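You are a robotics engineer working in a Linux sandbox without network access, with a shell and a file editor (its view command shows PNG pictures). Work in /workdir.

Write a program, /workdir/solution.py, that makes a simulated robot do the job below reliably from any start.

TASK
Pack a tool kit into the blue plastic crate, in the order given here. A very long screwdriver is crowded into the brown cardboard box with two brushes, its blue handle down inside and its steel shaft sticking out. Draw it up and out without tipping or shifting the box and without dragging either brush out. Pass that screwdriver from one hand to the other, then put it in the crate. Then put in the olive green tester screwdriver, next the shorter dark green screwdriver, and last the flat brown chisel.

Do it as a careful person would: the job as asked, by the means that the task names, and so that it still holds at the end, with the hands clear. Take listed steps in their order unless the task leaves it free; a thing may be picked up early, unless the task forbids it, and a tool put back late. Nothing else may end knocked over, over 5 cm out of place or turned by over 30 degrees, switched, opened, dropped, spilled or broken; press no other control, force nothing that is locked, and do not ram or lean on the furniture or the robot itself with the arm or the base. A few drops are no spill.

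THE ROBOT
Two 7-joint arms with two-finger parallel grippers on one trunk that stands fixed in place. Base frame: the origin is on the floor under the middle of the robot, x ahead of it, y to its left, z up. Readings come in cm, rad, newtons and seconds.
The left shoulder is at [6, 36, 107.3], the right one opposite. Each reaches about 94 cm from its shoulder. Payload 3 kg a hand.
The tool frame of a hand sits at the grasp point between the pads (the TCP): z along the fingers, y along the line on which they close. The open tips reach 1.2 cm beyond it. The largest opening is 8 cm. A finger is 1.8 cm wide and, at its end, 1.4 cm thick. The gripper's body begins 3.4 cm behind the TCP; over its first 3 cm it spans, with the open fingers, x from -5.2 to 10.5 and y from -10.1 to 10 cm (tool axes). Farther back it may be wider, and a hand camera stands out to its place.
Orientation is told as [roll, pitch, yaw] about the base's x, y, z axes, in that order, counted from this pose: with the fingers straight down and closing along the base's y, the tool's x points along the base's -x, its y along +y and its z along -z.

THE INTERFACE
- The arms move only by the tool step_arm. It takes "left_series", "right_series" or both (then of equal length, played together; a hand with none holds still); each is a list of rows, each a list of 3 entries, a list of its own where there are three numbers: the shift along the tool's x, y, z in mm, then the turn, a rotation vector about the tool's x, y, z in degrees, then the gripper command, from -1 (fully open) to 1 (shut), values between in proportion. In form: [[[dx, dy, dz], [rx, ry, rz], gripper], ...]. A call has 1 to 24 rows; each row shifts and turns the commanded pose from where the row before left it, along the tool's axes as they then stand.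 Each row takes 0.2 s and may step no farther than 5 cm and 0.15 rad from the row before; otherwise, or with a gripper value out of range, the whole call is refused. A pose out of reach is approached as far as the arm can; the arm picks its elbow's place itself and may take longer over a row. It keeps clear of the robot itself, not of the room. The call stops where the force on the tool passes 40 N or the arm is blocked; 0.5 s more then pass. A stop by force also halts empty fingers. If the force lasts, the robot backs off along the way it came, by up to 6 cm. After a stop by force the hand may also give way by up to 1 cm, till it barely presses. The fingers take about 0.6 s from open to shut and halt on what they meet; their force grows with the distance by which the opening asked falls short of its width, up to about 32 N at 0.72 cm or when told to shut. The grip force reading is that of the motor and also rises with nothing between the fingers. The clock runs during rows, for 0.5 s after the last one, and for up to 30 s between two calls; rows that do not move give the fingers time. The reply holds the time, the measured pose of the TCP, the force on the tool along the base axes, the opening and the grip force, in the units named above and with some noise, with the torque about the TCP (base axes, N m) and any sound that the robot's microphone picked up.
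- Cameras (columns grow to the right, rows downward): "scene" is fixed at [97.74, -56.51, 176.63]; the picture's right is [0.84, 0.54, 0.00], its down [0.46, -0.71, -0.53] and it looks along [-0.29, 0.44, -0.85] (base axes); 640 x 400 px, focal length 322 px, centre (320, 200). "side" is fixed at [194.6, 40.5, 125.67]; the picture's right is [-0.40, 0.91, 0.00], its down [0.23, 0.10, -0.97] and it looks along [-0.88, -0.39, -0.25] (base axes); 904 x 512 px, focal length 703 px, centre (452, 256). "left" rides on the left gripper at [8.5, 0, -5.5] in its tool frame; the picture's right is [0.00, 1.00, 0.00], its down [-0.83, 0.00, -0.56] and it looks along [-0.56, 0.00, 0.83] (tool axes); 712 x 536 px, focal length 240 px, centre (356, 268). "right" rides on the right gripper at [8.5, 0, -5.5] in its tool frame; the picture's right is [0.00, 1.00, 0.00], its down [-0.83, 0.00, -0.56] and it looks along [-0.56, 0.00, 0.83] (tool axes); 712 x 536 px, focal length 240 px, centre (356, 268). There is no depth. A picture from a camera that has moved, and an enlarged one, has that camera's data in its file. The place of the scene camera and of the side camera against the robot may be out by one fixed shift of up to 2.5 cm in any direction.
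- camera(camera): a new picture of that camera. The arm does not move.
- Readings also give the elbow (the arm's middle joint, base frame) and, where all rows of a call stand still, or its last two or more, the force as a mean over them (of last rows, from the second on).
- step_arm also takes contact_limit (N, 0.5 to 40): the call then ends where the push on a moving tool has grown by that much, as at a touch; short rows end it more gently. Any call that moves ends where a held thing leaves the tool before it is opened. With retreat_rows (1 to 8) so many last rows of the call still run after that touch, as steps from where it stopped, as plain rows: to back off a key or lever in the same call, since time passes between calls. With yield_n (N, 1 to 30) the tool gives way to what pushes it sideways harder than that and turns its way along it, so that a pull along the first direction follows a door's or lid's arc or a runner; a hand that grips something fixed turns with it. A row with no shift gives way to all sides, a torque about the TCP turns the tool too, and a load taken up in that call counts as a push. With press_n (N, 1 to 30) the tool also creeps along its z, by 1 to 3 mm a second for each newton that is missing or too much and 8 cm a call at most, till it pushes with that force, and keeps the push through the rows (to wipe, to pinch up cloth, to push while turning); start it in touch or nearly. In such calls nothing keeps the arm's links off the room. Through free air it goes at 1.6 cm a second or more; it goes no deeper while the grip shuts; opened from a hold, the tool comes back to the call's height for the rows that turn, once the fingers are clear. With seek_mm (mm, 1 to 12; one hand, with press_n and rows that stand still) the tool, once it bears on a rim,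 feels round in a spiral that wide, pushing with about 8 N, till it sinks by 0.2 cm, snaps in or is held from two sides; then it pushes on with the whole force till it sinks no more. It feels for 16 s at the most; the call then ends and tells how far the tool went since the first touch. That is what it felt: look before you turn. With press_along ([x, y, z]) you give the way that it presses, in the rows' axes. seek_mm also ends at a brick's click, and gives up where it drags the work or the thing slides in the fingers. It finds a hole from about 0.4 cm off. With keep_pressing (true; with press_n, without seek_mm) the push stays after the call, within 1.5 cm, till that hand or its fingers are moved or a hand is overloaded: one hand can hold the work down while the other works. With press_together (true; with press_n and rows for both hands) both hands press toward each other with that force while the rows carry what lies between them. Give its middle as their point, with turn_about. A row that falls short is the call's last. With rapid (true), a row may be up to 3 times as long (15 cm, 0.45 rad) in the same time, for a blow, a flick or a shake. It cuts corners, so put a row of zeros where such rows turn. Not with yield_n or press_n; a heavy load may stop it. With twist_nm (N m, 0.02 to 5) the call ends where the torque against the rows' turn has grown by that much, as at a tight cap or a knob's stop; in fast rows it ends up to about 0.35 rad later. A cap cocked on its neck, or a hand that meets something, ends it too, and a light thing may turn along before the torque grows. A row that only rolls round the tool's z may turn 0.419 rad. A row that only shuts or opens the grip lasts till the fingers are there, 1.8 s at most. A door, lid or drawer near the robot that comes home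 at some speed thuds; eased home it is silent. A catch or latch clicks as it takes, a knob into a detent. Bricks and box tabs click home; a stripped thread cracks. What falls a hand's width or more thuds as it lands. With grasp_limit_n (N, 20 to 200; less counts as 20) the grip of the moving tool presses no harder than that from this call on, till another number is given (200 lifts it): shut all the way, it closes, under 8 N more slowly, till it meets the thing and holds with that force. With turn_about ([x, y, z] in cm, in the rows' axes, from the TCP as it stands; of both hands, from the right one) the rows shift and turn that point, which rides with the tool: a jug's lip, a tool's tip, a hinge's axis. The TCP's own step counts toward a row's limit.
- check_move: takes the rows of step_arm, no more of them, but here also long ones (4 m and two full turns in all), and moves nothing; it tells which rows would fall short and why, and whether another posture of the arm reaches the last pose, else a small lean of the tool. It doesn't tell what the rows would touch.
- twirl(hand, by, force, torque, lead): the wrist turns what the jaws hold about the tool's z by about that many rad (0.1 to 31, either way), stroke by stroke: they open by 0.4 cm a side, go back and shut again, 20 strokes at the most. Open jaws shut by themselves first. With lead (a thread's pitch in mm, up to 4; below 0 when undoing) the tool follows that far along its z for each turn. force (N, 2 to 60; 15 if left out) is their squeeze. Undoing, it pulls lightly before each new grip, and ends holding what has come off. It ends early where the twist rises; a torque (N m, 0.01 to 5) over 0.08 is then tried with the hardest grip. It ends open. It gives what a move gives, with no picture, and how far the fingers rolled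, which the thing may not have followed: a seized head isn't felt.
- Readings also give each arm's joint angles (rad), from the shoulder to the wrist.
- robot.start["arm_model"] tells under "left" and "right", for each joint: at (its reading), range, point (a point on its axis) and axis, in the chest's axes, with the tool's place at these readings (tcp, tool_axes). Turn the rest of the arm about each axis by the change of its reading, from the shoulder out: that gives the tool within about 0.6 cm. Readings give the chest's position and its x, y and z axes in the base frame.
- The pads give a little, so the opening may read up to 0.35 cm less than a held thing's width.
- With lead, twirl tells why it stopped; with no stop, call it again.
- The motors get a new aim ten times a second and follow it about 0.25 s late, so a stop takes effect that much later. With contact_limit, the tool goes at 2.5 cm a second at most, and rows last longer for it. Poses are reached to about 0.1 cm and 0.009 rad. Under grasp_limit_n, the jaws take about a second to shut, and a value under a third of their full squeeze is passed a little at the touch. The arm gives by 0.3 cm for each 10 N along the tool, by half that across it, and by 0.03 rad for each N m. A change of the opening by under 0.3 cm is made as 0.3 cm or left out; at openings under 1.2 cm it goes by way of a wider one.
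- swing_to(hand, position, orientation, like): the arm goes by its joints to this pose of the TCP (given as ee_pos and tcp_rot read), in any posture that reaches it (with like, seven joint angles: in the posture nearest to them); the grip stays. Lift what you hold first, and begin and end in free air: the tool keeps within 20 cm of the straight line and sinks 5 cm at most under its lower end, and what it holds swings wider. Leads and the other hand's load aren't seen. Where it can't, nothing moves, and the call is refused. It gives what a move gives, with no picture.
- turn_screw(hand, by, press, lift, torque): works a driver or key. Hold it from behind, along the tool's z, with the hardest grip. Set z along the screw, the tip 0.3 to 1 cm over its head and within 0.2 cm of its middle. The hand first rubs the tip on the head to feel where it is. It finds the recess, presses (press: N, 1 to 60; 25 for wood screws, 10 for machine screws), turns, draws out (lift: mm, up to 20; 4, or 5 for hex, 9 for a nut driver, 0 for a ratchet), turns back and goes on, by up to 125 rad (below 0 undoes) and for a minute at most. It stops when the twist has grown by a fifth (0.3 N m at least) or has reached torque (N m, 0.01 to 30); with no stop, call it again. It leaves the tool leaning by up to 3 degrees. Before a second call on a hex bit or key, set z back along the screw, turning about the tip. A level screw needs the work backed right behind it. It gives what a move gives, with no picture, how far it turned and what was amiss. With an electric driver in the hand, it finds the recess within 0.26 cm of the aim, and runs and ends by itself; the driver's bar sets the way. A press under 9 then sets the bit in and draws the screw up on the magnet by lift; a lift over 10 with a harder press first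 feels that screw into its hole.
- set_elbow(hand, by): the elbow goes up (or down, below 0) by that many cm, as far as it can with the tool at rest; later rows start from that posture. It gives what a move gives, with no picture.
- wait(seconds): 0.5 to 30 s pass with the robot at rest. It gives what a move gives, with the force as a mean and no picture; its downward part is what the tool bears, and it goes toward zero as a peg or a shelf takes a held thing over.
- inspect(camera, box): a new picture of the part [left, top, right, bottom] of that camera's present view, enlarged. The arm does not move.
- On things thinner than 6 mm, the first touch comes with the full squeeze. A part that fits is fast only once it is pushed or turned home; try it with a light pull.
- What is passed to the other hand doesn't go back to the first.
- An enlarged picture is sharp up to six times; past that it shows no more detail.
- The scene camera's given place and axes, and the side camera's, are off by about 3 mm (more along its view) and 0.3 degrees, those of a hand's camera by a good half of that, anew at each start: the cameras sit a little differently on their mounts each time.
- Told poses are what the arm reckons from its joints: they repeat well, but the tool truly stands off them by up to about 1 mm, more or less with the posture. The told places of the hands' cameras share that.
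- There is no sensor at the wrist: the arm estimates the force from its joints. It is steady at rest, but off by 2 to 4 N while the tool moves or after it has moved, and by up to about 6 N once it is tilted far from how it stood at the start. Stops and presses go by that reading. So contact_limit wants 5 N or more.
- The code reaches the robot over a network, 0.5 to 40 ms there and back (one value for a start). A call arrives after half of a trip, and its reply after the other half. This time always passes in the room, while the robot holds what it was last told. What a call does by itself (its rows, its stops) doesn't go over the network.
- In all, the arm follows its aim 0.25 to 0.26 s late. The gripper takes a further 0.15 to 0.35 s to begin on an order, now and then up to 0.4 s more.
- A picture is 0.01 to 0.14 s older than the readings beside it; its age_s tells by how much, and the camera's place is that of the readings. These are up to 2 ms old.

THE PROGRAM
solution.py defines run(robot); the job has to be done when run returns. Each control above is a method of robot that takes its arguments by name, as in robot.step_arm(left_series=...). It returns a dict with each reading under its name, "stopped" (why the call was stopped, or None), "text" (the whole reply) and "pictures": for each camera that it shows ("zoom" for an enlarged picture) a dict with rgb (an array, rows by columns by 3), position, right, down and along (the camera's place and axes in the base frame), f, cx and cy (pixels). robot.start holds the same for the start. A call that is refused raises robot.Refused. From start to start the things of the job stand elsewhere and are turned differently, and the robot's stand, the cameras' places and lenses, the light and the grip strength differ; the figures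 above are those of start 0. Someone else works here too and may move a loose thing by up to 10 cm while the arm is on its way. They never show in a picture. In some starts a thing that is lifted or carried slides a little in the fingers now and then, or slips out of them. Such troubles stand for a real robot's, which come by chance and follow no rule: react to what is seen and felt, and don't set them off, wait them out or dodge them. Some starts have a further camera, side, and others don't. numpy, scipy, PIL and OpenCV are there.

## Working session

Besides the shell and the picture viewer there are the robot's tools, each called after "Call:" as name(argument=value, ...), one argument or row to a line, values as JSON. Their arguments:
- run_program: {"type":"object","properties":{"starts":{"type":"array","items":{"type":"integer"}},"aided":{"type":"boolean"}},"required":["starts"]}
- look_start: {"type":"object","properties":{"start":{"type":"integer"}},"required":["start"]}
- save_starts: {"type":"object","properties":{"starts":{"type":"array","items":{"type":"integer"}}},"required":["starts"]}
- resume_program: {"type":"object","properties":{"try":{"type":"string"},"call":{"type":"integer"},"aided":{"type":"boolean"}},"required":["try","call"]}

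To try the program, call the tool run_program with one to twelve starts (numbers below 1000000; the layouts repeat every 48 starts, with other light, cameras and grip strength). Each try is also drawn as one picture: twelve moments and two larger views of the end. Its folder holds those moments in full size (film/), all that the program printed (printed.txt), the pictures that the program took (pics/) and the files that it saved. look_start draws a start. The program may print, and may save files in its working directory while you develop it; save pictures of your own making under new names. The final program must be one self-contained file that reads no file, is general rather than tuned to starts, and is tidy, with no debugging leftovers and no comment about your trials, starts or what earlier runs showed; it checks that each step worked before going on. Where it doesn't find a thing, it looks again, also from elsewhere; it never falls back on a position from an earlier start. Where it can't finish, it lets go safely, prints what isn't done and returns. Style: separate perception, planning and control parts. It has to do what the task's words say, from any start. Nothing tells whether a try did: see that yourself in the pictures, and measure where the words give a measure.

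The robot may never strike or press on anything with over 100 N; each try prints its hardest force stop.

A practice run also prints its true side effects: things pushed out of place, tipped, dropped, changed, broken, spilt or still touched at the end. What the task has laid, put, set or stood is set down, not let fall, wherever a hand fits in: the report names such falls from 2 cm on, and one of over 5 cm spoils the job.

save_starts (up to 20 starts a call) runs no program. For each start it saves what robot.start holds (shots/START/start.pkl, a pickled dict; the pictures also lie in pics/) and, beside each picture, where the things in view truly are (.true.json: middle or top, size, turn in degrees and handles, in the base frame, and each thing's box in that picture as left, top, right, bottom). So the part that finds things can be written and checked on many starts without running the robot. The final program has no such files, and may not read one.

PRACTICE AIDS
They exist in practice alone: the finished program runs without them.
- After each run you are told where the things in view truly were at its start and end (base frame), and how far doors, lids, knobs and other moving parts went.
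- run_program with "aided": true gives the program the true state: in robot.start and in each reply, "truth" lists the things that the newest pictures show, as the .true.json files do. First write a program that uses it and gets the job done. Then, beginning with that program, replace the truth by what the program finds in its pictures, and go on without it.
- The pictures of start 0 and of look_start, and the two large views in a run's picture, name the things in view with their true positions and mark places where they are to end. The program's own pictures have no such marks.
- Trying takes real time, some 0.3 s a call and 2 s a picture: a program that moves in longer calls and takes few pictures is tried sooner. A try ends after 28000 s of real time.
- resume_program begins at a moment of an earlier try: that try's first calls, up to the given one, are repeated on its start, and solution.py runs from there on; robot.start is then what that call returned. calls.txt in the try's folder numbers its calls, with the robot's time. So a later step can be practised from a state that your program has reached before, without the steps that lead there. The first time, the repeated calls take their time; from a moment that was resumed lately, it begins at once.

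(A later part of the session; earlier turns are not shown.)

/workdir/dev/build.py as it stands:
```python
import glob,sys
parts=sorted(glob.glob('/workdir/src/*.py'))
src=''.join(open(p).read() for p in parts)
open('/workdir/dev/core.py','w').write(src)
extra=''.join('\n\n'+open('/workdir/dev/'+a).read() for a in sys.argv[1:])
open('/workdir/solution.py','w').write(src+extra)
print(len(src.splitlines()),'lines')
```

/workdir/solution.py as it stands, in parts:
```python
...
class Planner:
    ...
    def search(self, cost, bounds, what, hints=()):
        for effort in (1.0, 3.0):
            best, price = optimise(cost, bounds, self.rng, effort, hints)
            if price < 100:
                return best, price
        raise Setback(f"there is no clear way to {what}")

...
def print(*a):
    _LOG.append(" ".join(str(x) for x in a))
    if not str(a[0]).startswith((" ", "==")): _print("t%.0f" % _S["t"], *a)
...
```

```bash
cd /workdir && sed -n 381,743p src/b_perception.py
```

```text
    return {k: matches[parts == k].mean() for k in np.unique(parts) if np.sum(parts == k) > 2}, shown[0]


def level_freedoms(T, along, across, turn):
    forward = spin(EZ, heading(T))
    return [np.r_[forward[:, 0] * along, 0, 0, 0], np.r_[forward[:, 1] * across, 0, 0, 0],
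            np.r_[0, 0, 0, EZ * turn]]


def crate_outline(T, eye):
    """The crate's outer edges as they stand against the bench: the rim's, or the foot's."""
    local_eye = (eye - T[:3, 3]) @ T[:3, :3]
    points, normals = [], []
    for axis, side in itertools.product((0, 1), (-1, 1)):
        outward, along = np.eye(3)[axis] * side, np.eye(3)[1 - axis]
        half = CRATE_SIZE[axis] / 2
        if local_eye @ outward - half < 0.04 * (local_eye[2] - CRATE_SIZE[2]):
            middle = outward * half + EZ * (CRATE_SIZE[2] - 0.4)
        else:
            middle = outward * (half - 0.3) + 0.4 * EZ
        line = middle + np.linspace(-1, 1, 20)[:, None] * along * (CRATE_SIZE[1 - axis] / 2 - 3.5)
        across = unit(np.cross(along, line - local_eye))
        points.append(line)
        normals.append(across * np.sign(across @ outward)[:, None])
    return Outline(carry(T, np.vstack(points)), np.vstack(normals) @ T[:3, :3].T,
                   np.repeat(np.arange(4), 20), np.ones(80, bool))


def crate_match(views, T, masks=None):
    """How well the crate fits at T; 0 if too little of it is in view."""
    match, _ = outline_match(views, masks or [view.clear for view in views], crate_outline, "blue", T, 0.55)
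    ends, sides = ([m for k, m in match.items() if k // 2 == axis] for axis in (0, 1))
    return min(np.mean(ends), np.mean(sides)) if ends and sides else 0.0


def fit_crate(views, T, rise=0.0):
    """The crate's pose near T, its height free by rise, and how well it fits."""
    freedoms = level_freedoms(T, 2.0, 2.0, 0.08) + [np.r_[EZ * rise, 0, 0, 0]]
    T = fit_outline(views, [view.clear for view in views], crate_outline, "blue", T, T[:3, 3], freedoms, (2.0, 1.5))
    return T, crate_match(views, T)


def seek_crate(view, T, span, turn=0.0, rise=0.0):
    """The crate's pose within a span and a turn of T, and how well it fits."""
    shifts = np.linspace(-span, span, int(span) + 1)
    starts = [T @ pose(spin(EZ, yaw), (x, y, 0)) for x, y, yaw
              in zip(*combinations(shifts, shifts, np.linspace(-turn, turn, int(turn / 0.06) + 1)))]
    starts.sort(key=lambda start: -crate_match([view], start))
    return max((fit_crate([view], start, rise) for start in starts[:12]), key=lambda fit: fit[1])


def follow_crate(view, earlier, T):
    """The crate's new pose if it has left the pose T, at which an earlier view of the same camera shows it."""
    masks = [view.clear * earlier.clear]
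    if crate_match([view], T, masks) >= crate_match([earlier], T, masks) - 0.3:
        return None
    moved, match = seek_crate(view, T, 11, 0.36)
    fresh = match > max(0.5, crate_match([earlier], moved, masks) + 0.3)
    return moved if fresh and np.dot(gap(moved, T), (1, 20)) > 1.5 else None


def box_outline(T, eye):
    """The box's edges that an eye sees: those against the background, and the near ones of its rim."""
    half = BOX_SIZE / 2
    local_eye = (eye - T[:3, 3]) @ T[:3, :3] - half * EZ
    points, normals = [], []
    for k, first, second in itertools.product(range(3), (-1, 1), (-1, 1)):
        along, *faces = np.roll(np.eye(3), -k, 0) * [[1], [first], [second]]
        outward = sum(faces)
        facing = np.sum(faces @ (local_eye - outward * half) > 0)
        if facing == 1 or (facing == 2 and outward[2] > 0):
            line = (outward + np.linspace(-0.85, 0.85, 14)[:, None] * along) * half
            across = unit(np.cross(along, line - local_eye))
            points.append(line + half * EZ)
            normals.append(across * np.sign(across @ outward)[:, None])
    parts = np.repeat(np.arange(len(points)), 14)
    return Outline(carry(T, np.vstack(points)), np.vstack(normals) @ T[:3, :3].T, parts, np.zeros(len(parts), bool))


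def fit_box(views, T):
    """The box's pose near T."""
    return fit_outline(views, [view.clear for view in views], box_outline, "brown", T, T[:3, 3],
                       level_freedoms(T, 1.5, 1.5, 0.12), (2.0, 1.0))


def end_on(eye, tool, T):
    """Whether an eye sees a tool's handle so nearly from one end that its place along the axis is lost."""
    return abs(unit(tool.point(T, tool.handle / 2) - eye) @ T[:3, 0]) > 0.8


def tool_outline(tool):
    """A function that gives a tool's outline. Its parts: the two sides, the ends, the shaft."""
    s = np.linspace(0.4, tool.handle - 0.3, 22)
    if not tool.flat:
        s = np.r_[s, np.linspace(tool.handle + 0.8, tool.length - 0.6, 10 + int(tool.length / 3))]
    widening = (tool.radius(s + 0.2) - tool.radius(s - 0.2)) / 0.4

    def outline(T, eye):
        axis = T[:3, 0]
        centres = tool.point(T, np.r_[s, 0, tool.handle]) + T[:3, 2] * tool.lying * tool.flat
        rays = unit(centres - eye)
        across = unit(np.cross(axis, rays))
        ahead = np.cross(rays, across)
        spoke = T[:3, 1] * np.sign(across @ T[:3, 1])[:, None] if tool.flat else across
        points, normals, parts = [], [], []
        for part, side in enumerate((-1, 1)):
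            points.append(centres[:-2] + side * spoke[:-2] * tool.radius(s)[:, None])
            normals.append(unit(side * across[:-2] - ahead[:-2] * widening[:, None]))
            parts.append(np.where(s < tool.handle, part, 3))
        for k, side, radius in ((-2, -1, tool.radius(0)), (-1, 1, tool.radius(tool.handle))):
            if end_on(eye, tool, T):
                continue
            bulge = 0 if tool.flat else radius * abs(rays[k] @ axis)
            spread = np.linspace(-0.6, 0.6, 6)[:, None] * spoke[k] * radius
            points.append(centres[k] + side * ahead[k] * bulge + spread)
            normals.append(np.tile(side * ahead[k], (6, 1)))
            parts.append(np.full(6, 2))
        parts = np.concatenate(parts)
        return Outline(np.vstack(points), np.vstack(normals), parts, (parts < 3) & (not tool.flat))

    return outline


@dataclass
class Sighting:
    pose: np.ndarray
    score: float      # how well the part in view fits, in outline and in colour
    edges: float      # how well its outline alone fits
    shown: float      # the share of the outline that is in view
    shaft: float = 0  # how plainly its shaft is seen


def skin_match(view, mask, tool, T):
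    """How well the colour inside a tool's outline fits. A flat tool's may fade along it, but not be mottled."""
    along, across = combinations(np.linspace(0.1, 0.9, 12) * tool.handle, (-0.5, 0, 0.5))
    across = across * np.minimum(tool.radius(along), tool.radius(2.0))
    pixels = view.project(tool.point(T, along) + np.outer(across, T[:3, 1]) + T[:3, 2] * tool.lying * tool.flat)
    seen = sample(mask, pixels) > 0.99
    if seen.sum() < 6:
        return 1.0
    colours, along = sample(view.log, pixels)[seen], along[seen]
    share = colour_match(colours, tool.colour).mean()
    if not tool.flat:
        return ramp(share, 0.3, 0.7)
    mottling = colours.mean(1) - np.polyval(np.polyfit(along, colours.mean(1), 1), along)
    return ramp(share, 0.5, 0.9) * (1 - ramp(mottling.std(), 0.1, 0.18) / 2)


def even_ground(view, tool, T):
    """How alike the ground is on the two sides of a tool's shaft; it differs beside a mere border."""
    shaft = tool.point(T, np.linspace(tool.handle + 0.8, tool.length - 0.6, 12))
    across = 0.7 * unit(np.cross(T[:3, 0], shaft - view.eye))
    left, right = sample(view.log, view.project(np.array([shaft - across, shaft + across])))
    return ramp(contrast(left - right), 1.1, 0.4).mean()


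def fit_tool(view, mask, tool, T, freedoms, reaches, pivot):
    outline = tool_outline(tool)
    T = fit_outline([view], [mask], outline, tool.colour, T, pivot, freedoms, reaches)
    match, shown = outline_match([view], [mask], outline, tool.colour, T, 0.2)
    if not match:
        return Sighting(T, 0.0, 0.0, 0.0)
    tint = skin_match(view, mask, tool, T)
    edges = np.mean(list(match.values()))
    shaft = tint * match[3] * even_ground(view, tool, T) if 3 in match else 0.0
    return Sighting(T, tint * (edges + min(match.values())) / 2, edges, shown, shaft)


def as_seen(tool, in_crate):
    """The tool with the colour that tells it from the ground that it lies on."""
    in_blue = {"blue": "deep blue", "brown": "dull"} if in_crate else {}
    return replace(tool, colour=in_blue.get(tool.colour, tool.colour))


def may_be_on_edge(room, tool, place, span=0.0):
    """Whether a flat tool has left a hand near enough to a place to have fallen on its edge there."""
    return tool.flat and tool in room.let_go and np.linalg.norm((room.let_go[tool] - place)[:2]) < 20 + span


def fit_lying(view, mask, room, tool, T):
    """The best fit near T of a lying tool; on its edge it counts only if it is in full view."""
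    freedoms = level_freedoms(T, 0.0 if end_on(view.eye, tool, T) else 1.6, 1.0, 2.5 / tool.length)
    pivot, looks = tool.point(T, tool.handle / 2), as_seen(tool, room.in_crate(tool.point(T)))
    sightings = [fit_tool(view, mask, looks, T, freedoms, (1.6, 0.8, 0.4), pivot)]
    for shape in looks.on_edge() if may_be_on_edge(room, tool, pivot) else ():
        rise = (shape.lying - tool.lying) * EZ
        fit = fit_tool(view, mask, shape, shifted(T, rise), freedoms, (1.6, 0.8, 0.4), pivot)
        sightings.append(replace(fit, pose=shifted(fit.pose, -rise), score=fit.score * ramp(fit.shown, 0.5, 0.9)))
    return max(sightings, key=lambda s: (s.score, s.edges))


# ---- finding the tools ------------------------------------------------------

def handle_guesses(tool, view, mask, chart, z):
    """Middles and headings of the tool, from patches of its handle's colour."""
    patch = chart.warp(view, colour_match(view.log, tool.colour) * mask, z) > 0.5
    patch = cv2.morphologyEx(patch.astype(np.uint8), cv2.MORPH_CLOSE, np.ones((3, 3)))
    patch = cv2.morphologyEx(patch, cv2.MORPH_OPEN, np.ones((3, 3)))
    count, labels, stats, _ = cv2.connectedComponentsWithStats(patch)
    share = stats[:, cv2.CC_STAT_AREA] * chart.cell ** 2 / (tool.handle * 2 * tool.radius(tool.handle / 2))
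    fitting = [k for k in range(1, count) if 0.25 < share[k] < 2.5]
    for k in sorted(fitting, key=lambda k: abs(np.log(share[k])))[:3]:
        points = chart.place(np.argwhere(labels == k)[:, ::-1])
        axis = np.linalg.eigh(np.cov(points.T))[1][:, 1]
        for way in (axis, -axis):
            yield points.mean(0) + way * (tool.length - tool.handle) / 2, np.arctan2(way[1], way[0])


def framed_bars(layers, length, half):
    """For each cell, how much it looks like the middle of a calm bar along the rows with edges all round."""
    steps = []
    for axis, window in ((0, (5, 1)), (1, (1, 5))):
        smooth = cv2.blur(layers, window)
        before, after = np.roll(smooth, 1, axis), np.roll(smooth, -1, axis)
        step = np.sqrt(cv2.transform((after - before) ** 2, np.float32([[1, 1, 1, 0]])))
        steps.append(step / (step + 0.12) * (np.minimum(before[..., 3], after[..., 3]) > 0.99))
    lines, ends = cv2.blur(steps[0], (length, 1)), cv2.blur(steps[1], (1, 2 * half))
    ridge, ends = cv2.dilate(lines, np.ones((3, 1))), cv2.dilate(ends, np.ones((1, 3)))
    score = np.minimum(np.roll(ridge, half, 0), np.roll(ridge, -half, 0))
    score += 0.4 * np.minimum(np.roll(ends, length // 2, 1), np.roll(ends, -(length // 2), 1))
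    return score - 0.5 * (ridge + np.roll(lines, 2 * half, 0) + np.roll(lines, -2 * half, 0))


def plain_bars(layers, length, half):
    """For each cell, how far both halves of a thin bar along the rows differ from what lies beside and beyond them."""
    means, contrasts = cv2.blur(layers, (length // 4, half)), []
    for way in (-1, 1):
        inner = np.roll(means, way * (length // 4), 1)
        for outer in (np.roll(inner, 2 * half, 0), np.roll(inner, -2 * half, 0), np.roll(inner, way * length // 2, 1)):
            step = cv2.transform((inner - outer) ** 2, np.float32([[1, 1, 1, 0]]))
            contrasts.append(step * (np.minimum(inner[..., 3], outer[..., 3]) > 0.99))
    return np.min(contrasts, 0)


def bar_guesses(tool, view, mask, chart, z, measures):
    """Middles and headings of a flat tool, from the bars of its size that stand out by each of the measures."""
    layers = np.dstack([chart.warp(view, view.log, z), chart.warp(view, mask, z)])
    length, half = int(tool.length / chart.cell), round(tool.radius(0) / chart.cell)
    side = int(np.hypot(*chart.size))
    found = {measure: [] for measure in measures}
    for degrees in range(0, 180, 3):
        turn = cv2.getRotationMatrix2D((chart.size[0] / 2, chart.size[1] / 2), degrees, 1)
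        turn[:, 2] += (side - np.array(chart.size)) / 2
        turned = cv2.warpAffine(layers, turn, (side, side))
        for measure, peaks in found.items():
            _, top, _, cell = cv2.minMaxLoc(measure(turned, length, half))
            peaks.append((top, chart.place(cv2.invertAffineTransform(turn) @ (*cell, 1)), np.radians(degrees)))
    for peaks in found.values():
        chosen = []
        for _, middle, yaw in sorted(peaks, key=lambda peak: -peak[0]):
            if len(chosen) < 5 and all(np.linalg.norm(middle - other) > 2.5 for other in chosen):
                chosen.append(middle)
                yield middle, yaw


def search_chart(view, mask, room, centre, span):
    """A chart of the part of the bench within span of the centre that a view shows, or None."""
    coarse = Chart(np.asarray(centre[:2]) - span, np.asarray(centre[:2]) + span, 1.0)
    points = coarse.points(room.level)
    points = points[(coarse.warp(view, mask, room.level) > 0.99) & (room.inland(points) > -4)]
    return Chart(points.min(0)[:2] - 1, points.max(0)[:2] + 1, 0.15) if len(points) > 20 else None


def could_lie(room, tool, T):
    """Whether a tool at T would lie neither through the crate's wall nor where another tool does."""
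    inside = room.in_crate(tool.point(T, np.linspace(0, tool.length, 20)))
    spine = tool.point(T, np.linspace(0, tool.handle, 7))
    return inside.all() == inside.any() and np.median(room.tool_distance(spine, tool)) > 0.2


def sight_tool(views, room, tool, centre, span):
    """Sightings of a tool that lies on the bench or in the crate, the best first."""
    sightings = []
    for view in views:
        mask = view.open_to_bench(room)
        chart = search_chart(view, mask, room, centre, span)
        if chart is None:
            continue
        z = room.floor(centre) + tool.lying
        if tool.flat:
            measures = [framed_bars, plain_bars] if may_be_on_edge(room, tool, centre, span) else [framed_bars]
            guesses = bar_guesses(tool, view, mask, chart, z + tool.lying, measures)
        else:
            looks = dict.fromkeys([tool, as_seen(tool, True)])
            guesses = itertools.chain(*(handle_guesses(look, view, mask, chart, z) for look in looks))
        for middle, yaw in guesses:
            T = tool.lying_at(middle, yaw, room.floor(np.r_[middle, 0]))
            if room.inland(middle) > -2 and not end_on(view.eye, tool, T):
                sightings.append(fit_lying(view, mask, room, tool, T))
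    sightings = [s for s in sightings if s.shown > 0.4 + 0.15 * tool.flat and could_lie(room, tool, s.pose)]
    return sorted(sightings, key=lambda s: -s.score * min(s.shown + 0.3, 1) - s.shaft)


def sight_again(view, room, tool, T):
    """Sightings of a tool that is expected at T; the one there comes first if it is sure."""
    there = fit_lying(view, view.open_to_bench(room), room, tool, T)
    if there.edges > SURE_EDGES and there.shown > 0.6 and not tool.flat:
        return [replace(there, score=there.edges)]
    if there.score > SURE_SCORE and there.shown > 0.15:
        return [there]
    others = sight_tool([view], room, tool, tool.point(T), 17)
    return sorted(others + [there] * bool(there.shown > 0.15), key=lambda s: -s.score - s.shaft)


def fit_standing(views, room, tool, T):
    """Fits a tool that stands on its butt in the box to the end of its shaft."""
    def outline(at, eye):
        line = tool_outline(tool)(at, eye)
        bare = local_axes(line.points, at)[0] > tool.length - BARE_SHAFT
        return Outline(*(column[bare] for column in astuple(line)))

    masks = [view.clear for view in views]
    freedoms = [np.kron(size, T[:3, axis]) for axis in (1, 2) for size in ((1.2, 0), (0, 0.1))]
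    T = fit_outline(views, masks, outline, tool.colour, T, tool.point(T, tool.length - BARE_SHAFT / 2),
                    freedoms, (1.6, 0.8, 0.4))
    match, shown = outline_match(views, masks, outline, tool.colour, T, 0.2)
    score = sum(match.values())
    return Sighting(shifted(T, T[:3, 0] * (room.level + tool.radius(0) - T[2, 3]) / T[2, 0]), score, score, shown)


def sight_standing(views, room, tool):
    """Sightings of a tool that sticks out of the box, from the lines out of it that run through clutter."""
    if room.box is None:
        return []
    rng, half = np.random.default_rng(0), BOX_SIZE[:2] / 2 - BOX_WALL
    butts, rims = (carry(room.box, np.c_[rng.uniform(-half, half, (100000, 2)), np.full(100000, z)])
                   for z in (tool.radius(0), BOX_SIZE[2]))
    axes = unit(rims - butts)
    shafts = butts + axes * np.linspace(tool.length - BARE_SHAFT, tool.length - 1, 9)[:, None, None]
    misses = np.minimum(room.clutter_distance(shafts), 2).mean(0)
    sightings = []
    for k in np.argsort(misses)[:8]:
        if misses[k] < 1.0:
            rot = spin(EZ, np.arctan2(axes[k, 1], axes[k, 0])) @ spin(EY, -np.arcsin(axes[k, 2]))
            sightings.append(fit_standing(views, room, tool, pose(rot, butts[k])))
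    return sorted(sightings, key=lambda s: -s.score)


def unchanged(view, earlier, points):
    """Whether two views of a fixed camera show the same at those of the points that both have in sight."""
    pixels = view.project(points)
    pixels = pixels[sample(view.clear * earlier.clear, pixels) > 0.99]
    return len(pixels) < 50 or np.corrcoef([sample(v.log, pixels).ravel() for v in (view, earlier)])[0, 1] > 0.7


def sight_held(view, hold, tcp):
    """A sighting, in a view from the side, of a held tool that may have slid or swung between the fingers."""
    tool, expected, closing = hold.tool, tcp @ hold.grip, tcp[:3, 1]
    step = 1.6 / hold.lever
    slides, swings = combinations(np.arange(-5, 6) * 2.0, np.arange(-int(0.9 / step), int(0.9 / step) + 1) * step)
    oddness = np.hypot(slides / 2.5, swings / 0.25)
    best, best_merit = None, -np.inf
    for k in np.argsort(oddness):
        if best and best_merit > SURE_SCORE and oddness[k] > 0.6:
            break
        T = pose(spin(closing, swings[k]), tcp[:3, 3]) @ shifted(expected, expected[:3, 0] * slides[k] - tcp[:3, 3])
        freedoms = [np.r_[T[:3, 0] * 1.5, 0, 0, 0], np.r_[np.cross(T[:3, 0], closing) * 0.8, 0, 0, 0],
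                    np.r_[0, 0, 0, closing * step]]
        sighting = fit_tool(view, view.clear, tool, T, freedoms, (1.5, 0.7, 0.4), tcp[:3, 3])
        merit = sighting.score * min(sighting.shown / 0.3, 1) - 0.02 * oddness[k]
        if merit > best_merit:
            best, best_merit = sighting, merit
    return best
```

```bash
cd /workdir && python3 dev/build.py && awk 'length>120 {print FILENAME": "FNR": "length}' solution.py; python3 -m pyflakes solution.py 2>&1 | head; python3 - <<'EOF'
import ast,re,collections
src=open('/workdir/solution.py').read(); t=ast.parse(src)
names=set()
for n in ast.walk(t):
    if isinstance(n,(ast.FunctionDef,ast.ClassDef)): names.add(n.name)
    if isinstance(n,ast.Assign):
        for x in n.targets:
            for y in ast.walk(x):
                if isinstance(y,ast.Name) and y.id.isupper(): names.add(y.id)
                if isinstance(y,ast.Attribute): names.add(y.attr)
    if isinstance(n,(ast.Import,ast.ImportFrom)):
        for a in n.names: names.add(a.asname or a.name)
c=collections.Counter(re.findall(r'\w+',src))
print('used once:',[n for n in names if c[n]<2])
print([l for l in src.splitlines() if re.search(r'open\(|pickle|truth|TODO|debug|trial\b|start \d|layout',l)])
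EOF
md5sum solution.py; cp solution.py dev/solution_053.py
```

```text
2538 lines
python3.13: No module named pyflakes
used once: []
[]
75ceb2e3f2976c2feeb618d97f7e7e02  solution.py
```

Call:
run_program(
  starts=[1061,1062,1063,1064,1065,1066,1067,1068,1069,1070,1071,1072],
)

```text
start 1061: the program ran to its end; ended at 364 s after 143 calls; force stops 0; side effects: none; picture: runs/053_start1061/film.png
truly, at the start (base frame, cm): screwdriver middle [81.7, -25.6, 76.1], turned -90.0 degrees; resale crate top [95.4, 30.0, 76.2], turned -176.0 degrees; tester screwdriver middle [67.1, -21.7, 75.7], turned -36.0 degrees; screwdriver middle [68.5, -9.5, 75.8], turned 98.0 degrees; cold chisel middle [63.1, -34.0, 75.5], turned -70.0 degrees; box middle [102.7, -12.0, 82.5], turned 47.0 degrees
truly, at the end (base frame, cm): screwdriver middle [95.6, 33.3, 77.2], turned 28.0 degrees; resale crate top [95.4, 30.0, 76.2], turned -176.0 degrees; tester screwdriver middle [86.5, 33.9, 76.8], turned 28.0 degrees; screwdriver middle [87.7, 35.3, 77.6], turned 121.0 degrees; cold chisel middle [87.9, 22.9, 76.7], turned -136.0 degrees; box middle [102.7, -12.0, 82.5], turned 47.0 degrees
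The long screwdriver is in the crate.
The tester screwdriver is in the crate.
The short screwdriver is in the crate.
The chisel is in the crate.

start 1062: the program ran to its end; ended at 404 s after 166 calls; force stops 0; side effects: none; picture: runs/053_start1062/film.png
truly, at the start (base frame, cm): screwdriver middle [81.7, -25.6, 76.1], turned -90.0 degrees; resale crate top [78.7, 27.4, 76.2], turned 88.0 degrees; tester screwdriver middle [57.7, 14.9, 75.7], turned 76.0 degrees; screwdriver middle [63.2, -9.3, 75.8], turned -39.0 degrees; cold chisel middle [62.6, -23.3, 75.5], turned -18.0 degrees; box middle [99.5, -9.1, 82.5], turned 135.0 degrees; plastic crate middle [78.7, 27.4, 83.5], turned 88.0 degrees
truly, at the end (base frame, cm): screwdriver middle [79.8, 27.8, 77.2], turned 58.0 degrees; resale crate top [78.7, 27.4, 76.2], turned 88.0 degrees; tester screwdriver middle [73.4, 37.9, 76.9], turned 128.0 degrees; screwdriver middle [84.6, 18.7, 76.9], turned -37.0 degrees; cold chisel middle [72.0, 27.7, 76.7], turned -159.0 degrees; box middle [99.5, -9.1, 82.5], turned 135.0 degrees
The long screwdriver is in the crate.
The tester screwdriver is in the crate.
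The short screwdriver is in the crate.
The chisel is in the crate.

start 1063: the program ran to its end; ended at 551 s after 234 calls; force stops 0; side effects: none; picture: runs/053_start1063/film.png
truly, at the start (base frame, cm): screwdriver middle [81.7, -20.6, 76.1], turned -90.0 degrees; resale crate top [90.5, 33.4, 76.2], turned -3.0 degrees; tester screwdriver middle [63.4, -17.2, 75.7], turned 17.0 degrees; screwdriver middle [58.6, 2.2, 75.8], turned 25.0 degrees; cold chisel middle [54.9, -26.3, 75.5], turned -106.0 degrees; box middle [104.3, -10.0, 82.5], turned 92.0 degrees
truly, at the end (base frame, cm): screwdriver middle [90.9, 36.5, 77.2], turned 16.0 degrees; resale crate top [90.6, 33.4, 76.2], turned -3.0 degrees; tester screwdriver middle [88.6, 27.5, 76.9], turned -51.0 degrees; screwdriver middle [82.9, 40.7, 76.9], turned 43.0 degrees; cold chisel middle [82.9, 26.9, 76.7], turned 87.0 degrees; box middle [104.3, -10.0, 82.5], turned 92.0 degrees
The long screwdriver is in the crate.
The tester screwdriver is in the crate.
The short screwdriver is in the crate.
Setback: a move was stopped: stopped in row 8 (left hand): the held thing left the tool; the commanded pose is now the measured one.
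Setback: the chisel no longer lies by the fingers.
Setback: the right hand lost what it held.
Setback: a move was stopped: stopped in row 5 (left hand): the held thing left the tool; the commanded pose is now the measured one.
Setback: a move was stopped: stopped in row 13 (left hand): the held thing left the tool; the commanded pose is now the measured one.
The chisel is in the crate.

start 1064: the program ran to its end; ended at 381 s after 182 calls; force stops 0; side effects: none; picture: runs/053_start1064/film.png
truly, at the start (base frame, cm): screwdriver middle [81.7, -25.6, 76.1], turned -90.0 degrees; resale crate top [71.2, 28.8, 76.2], turned 157.0 degrees; tester screwdriver middle [62.5, -24.4, 75.7], turned 179.0 degrees; screwdriver middle [62.1, -12.1, 75.8], turned 174.0 degrees; cold chisel middle [58.7, -36.0, 75.5], turned 78.0 degrees; box middle [93.9, -12.2, 82.5], turned 82.0 degrees
truly, at the end (base frame, cm): screwdriver middle [73.9, 19.3, 85.7], turned -41.0 degrees; resale crate top [71.2, 28.8, 76.2], turned 157.0 degrees; tester screwdriver middle [62.5, -24.4, 75.7], turned 179.0 degrees; screwdriver middle [62.1, -12.1, 75.8], turned 174.0 degrees; cold chisel middle [58.7, -36.0, 75.5], turned 78.0 degrees; box middle [93.9, -12.2, 82.5], turned 82.0 degrees
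Setback: a move was stopped: stopped in row 9 (left hand): the held thing left the tool; the commanded pose is now the measured one.
Setback: the long screwdriver is not where it was seen.
Stopped: the long screwdriver was not found.
Not packed: long screwdriver, tester screwdriver, short screwdriver, chisel.

start 1065: the program ran to its end; ended at 357 s after 145 calls; force stops 0; side effects: none; picture: runs/053_start1065/film.png
truly, at the start (base frame, cm): screwdriver middle [76.3, -30.5, 76.0], turned -89.0 degrees; resale crate top [74.5, 24.2, 76.2], turned -153.0 degrees; tester screwdriver middle [60.7, -18.3, 75.7], turned 174.0 degrees; screwdriver middle [57.3, -10.9, 75.8], turned -45.0 degrees; cold chisel middle [51.7, -34.1, 75.5], turned -69.0 degrees; box middle [93.7, -24.4, 82.5], turned 4.0 degrees; plastic crate middle [74.5, 24.2, 83.5], turned -153.0 degrees
truly, at the end (base frame, cm): screwdriver middle [74.3, 23.8, 77.2], turned -119.0 degrees; resale crate top [74.5, 24.2, 76.2], turned -153.0 degrees; tester screwdriver middle [63.1, 23.7, 76.9], turned 164.0 degrees; screwdriver middle [83.1, 21.5, 76.9], turned -42.0 degrees; cold chisel middle [77.5, 17.4, 76.7], turned -85.0 degrees; box middle [93.7, -24.4, 82.5], turned 4.0 degrees
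The long screwdriver is in the crate.
The tester screwdriver is in the crate.
The short screwdriver is in the crate.
The chisel is in the crate.

start 1066: the program ran to its end; ended at 488 s after 195 calls; force stops 0; side effects: none; picture: runs/053_start1066/film.png
truly, at the start (base frame, cm): screwdriver middle [76.7, -25.6, 76.1], turned -90.0 degrees; resale crate top [77.0, 23.0, 76.2], turned 0.0 degrees; tester screwdriver middle [50.6, 6.0, 75.7], turned -81.0 degrees; screwdriver middle [50.9, -11.8, 75.8], turned -62.0 degrees; cold chisel middle [61.5, -4.2, 75.5], turned -123.0 degrees; box middle [87.6, -3.3, 82.5], turned -22.0 degrees; plastic crate middle [77.0, 23.0, 83.5], turned 0.0 degrees; hand brush middle [82.0, -1.0, 89.4], turned -22.0 degrees
truly, at the end (base frame, cm): screwdriver middle [76.9, 26.1, 77.2], turned 25.0 degrees; resale crate top [77.0, 23.0, 76.2], turned 0.0 degrees; tester screwdriver middle [85.0, 22.2, 76.9], turned -141.0 degrees; screwdriver middle [76.3, 16.7, 76.9], turned -60.0 degrees; cold chisel middle [66.9, 29.2, 76.7], turned -52.0 degrees; box middle [87.6, -3.3, 82.5], turned -22.0 degrees
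Setback: a move was stopped: stopped in row 6 (right hand): the held thing left the tool; the commanded pose is now the measured one.
Setback: a move was stopped: stopped in row 5 (right hand): the held thing left the tool; the commanded pose is now the measured one.
The long screwdriver is in the crate.
The tester screwdriver is in the crate.
The short screwdriver is in the crate.
The chisel is in the crate.

start 1067: the program ran to its end; ended at 314 s after 130 calls; force stops 0; side effects: none; picture: runs/053_start1067/film.png
truly, at the start (base frame, cm): screwdriver middle [71.7, -20.6, 76.1], turned -90.0 degrees; resale crate top [60.7, 29.5, 76.2], turned -8.0 degrees; tester screwdriver middle [58.9, 4.4, 75.7], turned -76.0 degrees; screwdriver middle [59.9, -5.9, 75.8], turned 25.0 degrees; cold chisel middle [53.0, -34.7, 75.5], turned 82.0 degrees; box middle [94.8, -20.1, 82.5], turned 92.0 degrees; plastic crate middle [60.7, 29.5, 83.5], turned -8.0 degrees
truly, at the end (base frame, cm): screwdriver middle [59.6, 27.3, 77.2], turned -159.0 degrees; resale crate top [60.7, 29.5, 76.2], turned -8.0 degrees; tester screwdriver middle [52.8, 30.9, 76.9], turned 17.0 degrees; screwdriver middle [69.8, 26.0, 76.9], turned 33.0 degrees; cold chisel middle [60.9, 21.5, 76.7], turned 56.0 degrees; box middle [94.8, -20.1, 82.5], turned 92.0 degrees
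The long screwdriver is in the crate.
The tester screwdriver is in the crate.
The short screwdriver is in the crate.
The chisel is in the crate.

start 1068: the program ran to its end; ended at 398 s after 164 calls; force stops 0; side effects: none; picture: runs/053_start1068/film.png
truly, at the start (base frame, cm): screwdriver middle [76.7, -30.6, 76.1], turned -90.0 degrees; resale crate top [83.0, 20.4, 76.2], turned -168.0 degrees; tester screwdriver middle [52.1, -1.9, 75.7], turned -31.0 degrees; screwdriver middle [59.4, -16.9, 75.8], turned -104.0 degrees; cold chisel middle [57.7, -37.8, 75.5], turned 70.0 degrees; box middle [98.7, -31.9, 82.5], turned 172.0 degrees
truly, at the end (base frame, cm): screwdriver middle [82.5, 20.6, 77.2], turned 159.0 degrees; resale crate top [83.0, 20.4, 76.2], turned -168.0 degrees; tester screwdriver middle [77.3, 15.1, 76.9], turned -31.0 degrees; screwdriver middle [86.8, 27.6, 76.9], turned 75.0 degrees; cold chisel middle [82.9, 15.7, 76.7], turned 144.0 degrees; box middle [98.7, -31.9, 82.5], turned 172.0 degrees
The long screwdriver is in the crate.
The tester screwdriver is in the crate.
Setback: the short screwdriver no longer lies by the fingers.
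The short screwdriver is in the crate.
The chisel is in the crate.

start 1069: the program ran to its end; ended at 434 s after 198 calls; force stops 0; side effects: none; picture: runs/053_start1069/film.png
truly, at the start (base frame, cm): screwdriver middle [76.7, -25.6, 76.1], turned -90.0 degrees; resale crate top [74.9, 30.5, 76.2], turned -84.0 degrees; tester screwdriver middle [58.4, -4.5, 75.7], turned -163.0 degrees; screwdriver middle [54.0, 1.7, 75.8], turned 3.0 degrees; cold chisel middle [52.8, -16.9, 75.5], turned -141.0 degrees; box middle [98.2, -22.3, 82.5], turned -18.0 degrees; plastic crate middle [74.9, 30.5, 83.5], turned -84.0 degrees
truly, at the end (base frame, cm): screwdriver middle [76.0, 30.9, 77.2], turned -56.0 degrees; resale crate top [74.9, 30.5, 76.2], turned -84.0 degrees; tester screwdriver middle [70.6, 19.9, 76.9], turned -130.0 degrees; screwdriver middle [70.0, 27.1, 76.9], turned 4.0 degrees; cold chisel middle [80.1, 37.5, 76.7], turned -15.0 degrees; box middle [98.2, -22.3, 82.5], turned -18.0 degrees
Setback: a move was stopped: stopped in row 6 (right hand): the held thing left the tool; the commanded pose is now the measured one.
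The long screwdriver is in the crate.
The tester screwdriver is in the crate.
Setback: a move was stopped: stopped in row 5 (left hand): the held thing left the tool; the commanded pose is now the measured one.
The short screwdriver is in the crate.
Setback: a move was stopped: stopped in row 6 (left hand): the held thing left the tool; the commanded pose is now the measured one.
Setback: a move was stopped: stopped in row 5 (left hand): the held thing left the tool; the commanded pose is now the measured one.
The chisel is in the crate.

start 1070: the program ran to its end; ended at 355 s after 150 calls; force stops 0; side effects: none; picture: runs/053_start1070/film.png
truly, at the start (base frame, cm): screwdriver middle [76.7, -25.6, 76.1], turned -90.0 degrees; resale crate top [86.3, 31.2, 76.2], turned -23.0 degrees; tester screwdriver middle [69.9, 1.2, 75.7], turned -34.0 degrees; screwdriver middle [69.7, -11.9, 75.8], turned -102.0 degrees; cold chisel middle [54.9, -27.2, 75.5], turned -173.0 degrees; box middle [96.9, -10.0, 82.5], turned -24.0 degrees
truly, at the end (base frame, cm): screwdriver middle [87.4, 34.0, 77.2], turned 2.0 degrees; resale crate top [86.3, 31.2, 76.2], turned -23.0 degrees; tester screwdriver middle [86.0, 24.5, 76.9], turned -68.0 degrees; screwdriver middle [80.4, 26.5, 76.9], turned -77.0 degrees; cold chisel middle [82.9, 40.4, 76.7], turned -149.0 degrees; box middle [96.9, -10.0, 82.5], turned -24.0 degrees
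The long screwdriver is in the crate.
The tester screwdriver is in the crate.
The short screwdriver is in the crate.
The chisel is in the crate.

start 1071: the program ran to its end; ended at 320 s after 133 calls; force stops 0; side effects: none; picture: runs/053_start1071/film.png
truly, at the start (base frame, cm): screwdriver middle [76.7, -20.6, 76.1], turned -90.0 degrees; resale crate top [86.6, 34.5, 76.2], turned 7.0 degrees; tester screwdriver middle [66.5, 7.4, 75.7], turned 35.0 degrees; screwdriver middle [65.3, -6.6, 75.8], turned -148.0 degrees; cold chisel middle [49.8, -3.5, 75.5], turned 99.0 degrees; box middle [101.0, -6.7, 82.5], turned -63.0 degrees
truly, at the end (base frame, cm): screwdriver middle [86.6, 34.2, 77.2], turned 38.0 degrees; resale crate top [86.6, 34.5, 76.2], turned 7.0 degrees; tester screwdriver middle [79.7, 38.1, 76.9], turned 59.0 degrees; screwdriver middle [89.9, 27.3, 76.9], turned -49.0 degrees; cold chisel middle [84.4, 37.8, 76.7], turned 54.0 degrees; box middle [101.0, -6.7, 82.5], turned -63.0 degrees
The long screwdriver is in the crate.
The tester screwdriver is in the crate.
The short screwdriver is in the crate.
The chisel is in the crate.

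start 1072: the program ran to its end; ended at 358 s after 146 calls; force stops 0; side effects: none; picture: runs/053_start1072/film.png
truly, at the start (base frame, cm): screwdriver middle [76.7, -25.6, 76.1], turned -90.0 degrees; resale crate top [74.6, 29.6, 76.2], turned 172.0 degrees; tester screwdriver middle [59.1, 1.9, 75.7], turned 173.0 degrees; screwdriver middle [59.3, -10.3, 75.8], turned -167.0 degrees; cold chisel middle [54.8, -28.3, 75.5], turned 120.0 degrees; box middle [89.1, -1.8, 82.5], turned 170.0 degrees
truly, at the end (base frame, cm): screwdriver middle [75.5, 32.4, 77.2], turned 17.0 degrees; resale crate top [74.6, 29.6, 76.2], turned 172.0 degrees; tester screwdriver middle [78.2, 25.4, 76.9], turned -154.0 degrees; screwdriver middle [67.7, 23.6, 76.9], turned -133.0 degrees; cold chisel middle [68.3, 36.8, 76.7], turned -132.0 degrees; box middle [89.1, -1.8, 82.5], turned 170.0 degrees
The long screwdriver is in the crate.
The tester screwdriver is in the crate.
The short screwdriver is in the crate.
The chisel is in the crate.
```

```bash
cd /workdir; cat runs/053_start1064/calls.txt | cut -c1-150 | sed -n 30,75p; ls runs/053_start1064/pics | head -60 | tr '\n' ' '
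```

```text
30 75.9 s step_arm
31 75.9 s camera
32 77.1 s step_arm
33 77.8 s step_arm
34 79.8 s step_arm
35 84.1 s step_arm
36 88.3 s step_arm
37 91.6 s step_arm
38 91.6 s inspect
39 93.0 s step_arm
40 97.2 s step_arm
41 98.5 s step_arm
42 99.2 s step_arm
43 100.5 s step_arm
44 105.5 s step_arm
45 105.5 s camera
46 111.1 s step_arm
47 116.0 s step_arm
48 119.8 s step_arm
49 121.9 s step_arm
50 122.7 s step_arm
51 124.8 s step_arm
52 126.1 s step_arm
53 126.2 s inspect
54 128.8 s step_arm
55 129.5 s step_arm
56 129.6 s inspect
57 133.2 s step_arm
58 136.3 s step_arm
59 137.1 s step_arm
60 137.1 s inspect
61 140.6 s step_arm
62 141.3 s step_arm
63 141.3 s inspect
64 145.8 s step_arm
65 149.4 s step_arm
66 150.1 s step_arm
67 150.1 s inspect
68 154.6 s step_arm
69 155.3 s step_arm
70 155.3 s inspect
71 184.7 s step_arm
72 186.7 s step_arm
73 189.2 s step_arm
74 189.3 s camera
75 192.4 s step_arm
000_left.json 000_left.png 000_right.json 000_right.png 000_scene.json 000_scene.png 000_side.json 000_side.png 003_left.json 003_left.png 004_right.json 004_right.png 008_left.json 008_left.png 009_right.json 009_right.png 012_left.json 012_left.png 013_right.json 013_right.png 017_left.json 017_left.png 018_right.json 018_right.png 021_left.json 021_left.png 022_right.json 022_right.png 023_zoom.json 023_zoom.png 025_zoom.json 025_zoom.png 031_right.json 031_right.png 037_right.json 037_right.png 046_zoom.json 046_zoom.png 055_scene.json 055_scene.png 066_zoom.json 066_zoom.png 069_zoom.json 069_zoom.png 074_zoom.json 074_zoom.png 078_zoom.json 078_zoom.png 083_zoom.json 083_zoom.png 086_zoom.json 086_zoom.png 091_left.json 091_left.png 094_zoom.json 094_zoom.png 098_zoom.json 098_zoom.png 101_zoom.json 101_zoom.png 
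```

View /workdir/runs/053_start1064/film.png

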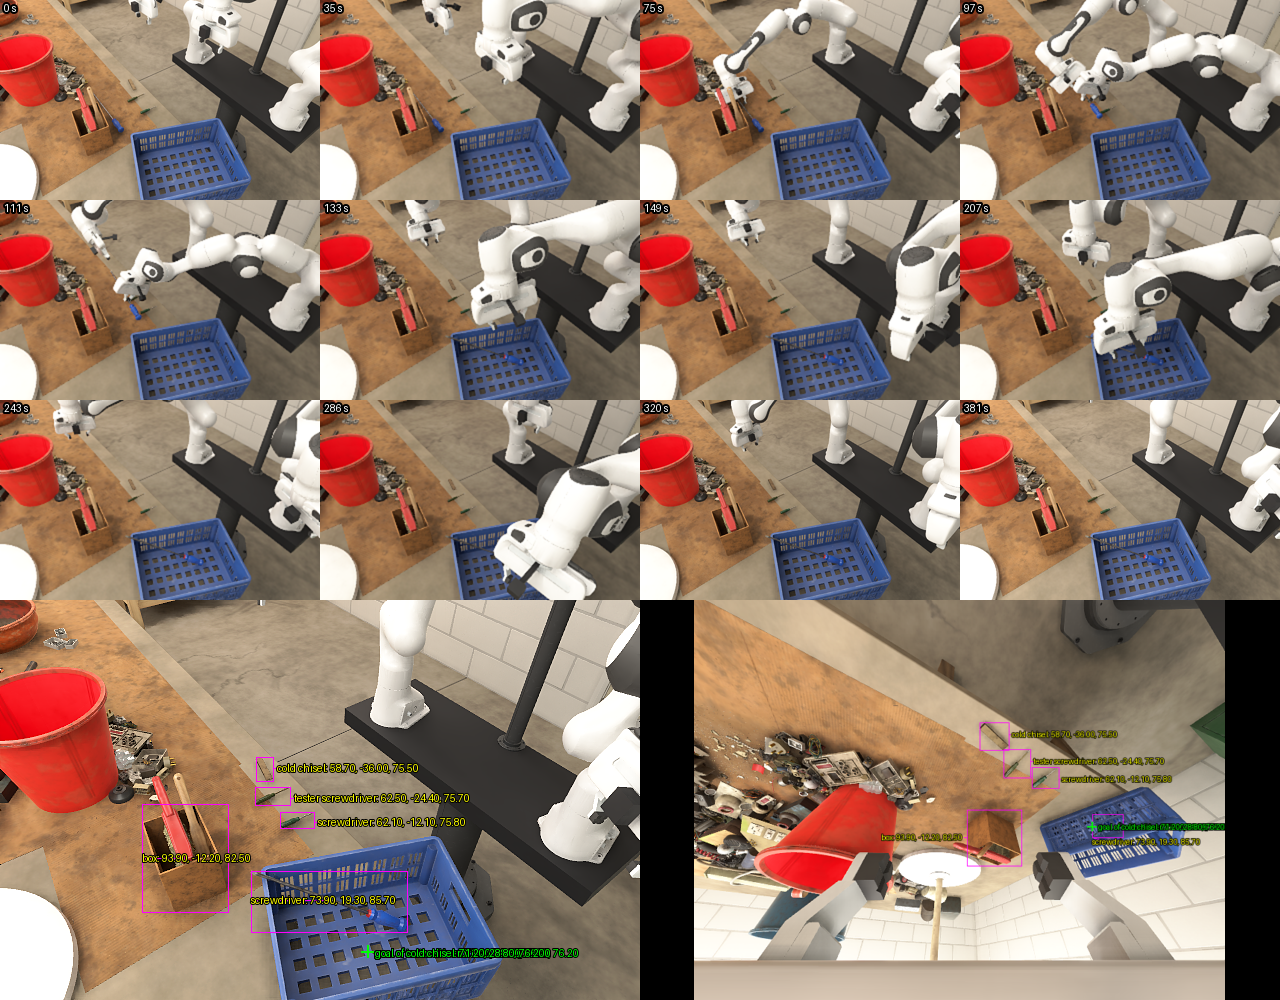

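```bash
cd /workdir
cp -r src dev/src_053; cat dev/picreplay.py; cat /tmp/m.py; ls runs/048_start1054/pics/*.png | xargs -n1 basename | tr '\n' ' '; python3 /tmp/m.py 053_start1064 066_zoom 069_zoom 074_zoom 078_zoom
```

```text
"""rebuild views from a try's pics/ folder"""
import sys,json,glob,os
sys.path.insert(0,'/workdir/dev')
from replay import *
from PIL import Image
def pic(f):
    j=json.load(open(f[:-4]+'.json')); j['rgb']=np.array(Image.open(f).convert('RGB')); return j
def tcp_of(j):
    r,d,a=(np.array(j[k]) for k in('right','down','along'))
    B=np.c_[r,d,a]; Bt=np.c_[[0,1,0],[-0.83,0,-0.56],[-0.56,0,0.83]]
    R=Rotation.from_matrix(B@np.linalg.inv(Bt)).as_matrix()
    return pose(R,np.array(j['position'])-R@[8.5,0,-5.5])
def hview(f,cast=0.0,opening=8.0):
    j=pic(f); v=View(j,cast); v.blank_hand(tcp_of(j),opening); return v
def survey(run):
    d=f'/workdir/runs/{run}/pics/'
    casts={h:colour_cast(hview(d+f'000_{h}.png')) for h in SIDE}
    views={h:[hview(f,casts[h]) for f in sorted(glob.glob(d+f'*_{h}.png'))[1:6]] for h in SIDE}
    for h in SIDE:
        for k,v in enumerate(views[h]):
            o=tcp_of(pic(sorted(glob.glob(d+f'*_{OTHER[h]}.png'))[1+k]))
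            v.blank_balls(v.clear,place_balls(o,HAND))
    points,colours=zip(*(stereo_cloud(c[-1],c[:-1]) for c in views.values()))
    return casts,views,np.vstack(points),build_room(np.vstack(points),np.vstack(colours),views['left'][::2]+views['right'][-1:])
import sys,json,cv2,numpy as np
run=sys.argv[1]; names=sys.argv[2:]
ims=[]
for n in names:
    im=cv2.imread(f'/workdir/runs/{run}/pics/{n}.png'); j=json.load(open(f'/workdir/runs/{run}/pics/{n}.json'))
    if 'scene' in n: im=im[110:400,290:640]
    im=cv2.resize(im,(420,330),interpolation=cv2.INTER_AREA); cv2.putText(im,n,(5,18),0,0.6,(0,255,255),2); ims.append(im)
while len(ims)%3: ims.append(ims[0]*0)
cv2.imwrite('/workdir/dev/m1.png',np.vstack([np.hstack(ims[k:k+3]) for k in range(0,len(ims),3)]))
000_left.png 000_right.png 000_scene.png 000_side.png 003_left.png 004_right.png 008_left.png 009_right.png 012_left.png 013_right.png 016_left.png 017_right.png 021_left.png 022_right.png 023_zoom.png 025_zoom.png 029_right.png 036_right.png 048_zoom.png 057_scene.png 062_scene.png 063_zoom.png 064_scene.png 066_scene.png 067_zoom.png 076_left.png 077_scene.png 086_left.png 092_left.png 096_scene.png 100_scene.png 105_zoom.png 109_left.png 115_left.png 119_scene.png 121_scene.png 122_scene.png 124_scene.png 128_scene.png 130_scene.png 134_scene.png 136_scene.png 140_scene.png 143_scene.png 147_scene.png 149_scene.png 150_scene.png 152_scene.png 161_left.png 162_scene.png 165_left.png 174_left.png 180_left.png 184_scene.png 189_scene.png 193_scene.png 200_scene.png 204_scene.png 207_scene.png 213_left.png 214_scene.png 217_left.png 222_left.png 226_scene.png 231_scene.png 237_left.png 238_scene.png 
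```

View /workdir/dev/m1.png

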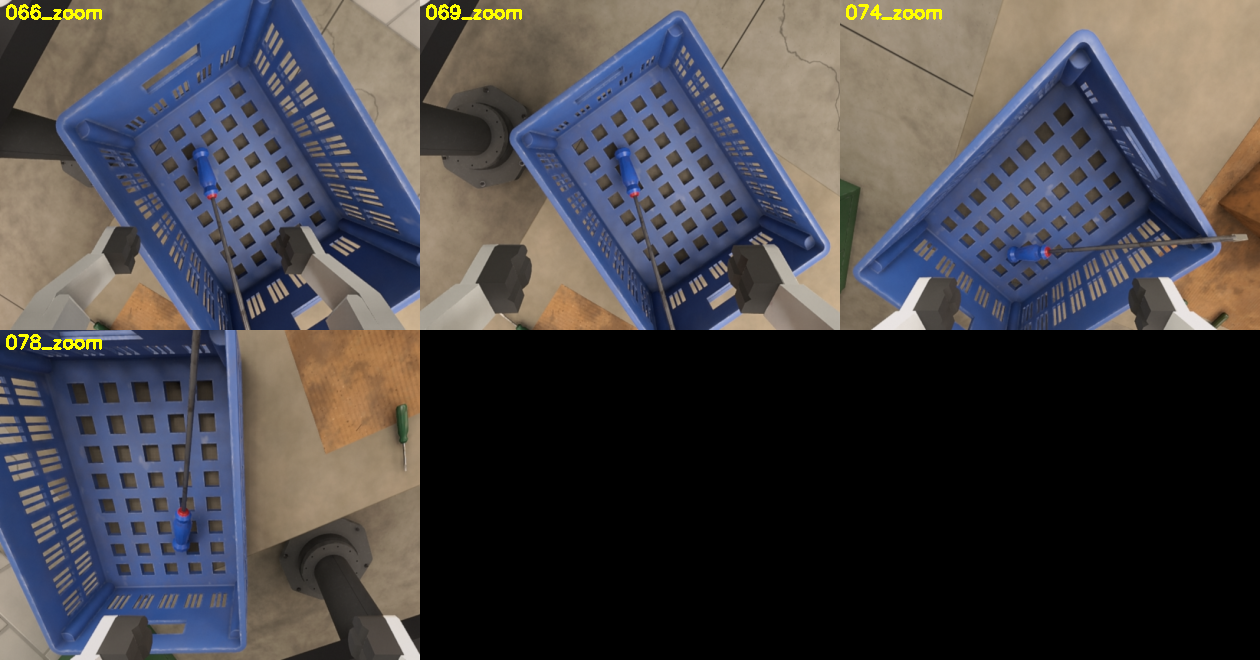

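```bash
cd /workdir && cat runs/048_start1054/printed.txt | cut -c1-200; python3 /tmp/m.py 048_start1054 063_zoom 067_zoom 076_left 077_scene 161_left 237_left
```

```text
The long screwdriver is in the crate.
Setback: the left hand lost what it held.
The crate has been moved.
Setback: the left hand was held up 16.5 cm short.
Setback: the left hand was held up 8.4 cm short.
Setback: the left hand was held up 4.6 cm short.
Setback: the left hand was held up 4.2 cm short.
The crate has been moved.
The tester screwdriver is in the crate.
Setback: the left hand was held up 0.9 cm short.
Setback: the left hand was held up 4.7 cm short.
Setback: the left hand was held up 7.2 cm short.
The short screwdriver is in the crate.
The chisel is in the crate.
```

View /workdir/dev/m1.png

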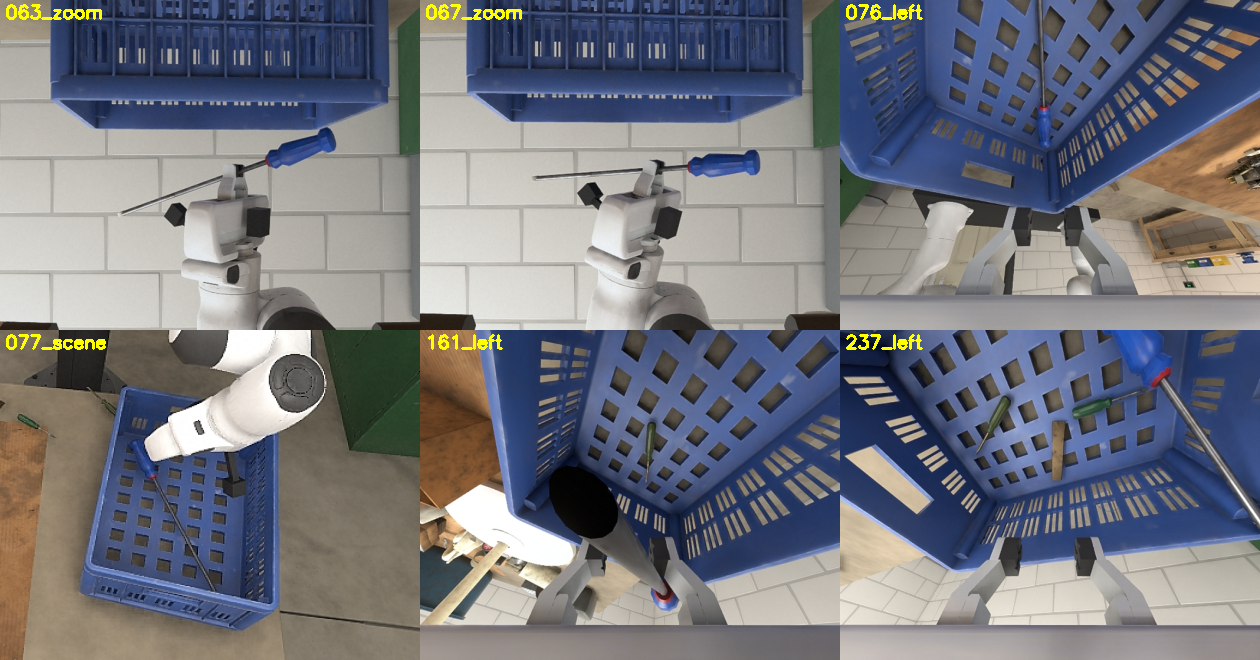

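```bash
cd /workdir && python3 /tmp/m.py 048_start1054 096_scene 100_scene 105_zoom 119_scene 121_scene 150_scene
```

```text
(no output)
```

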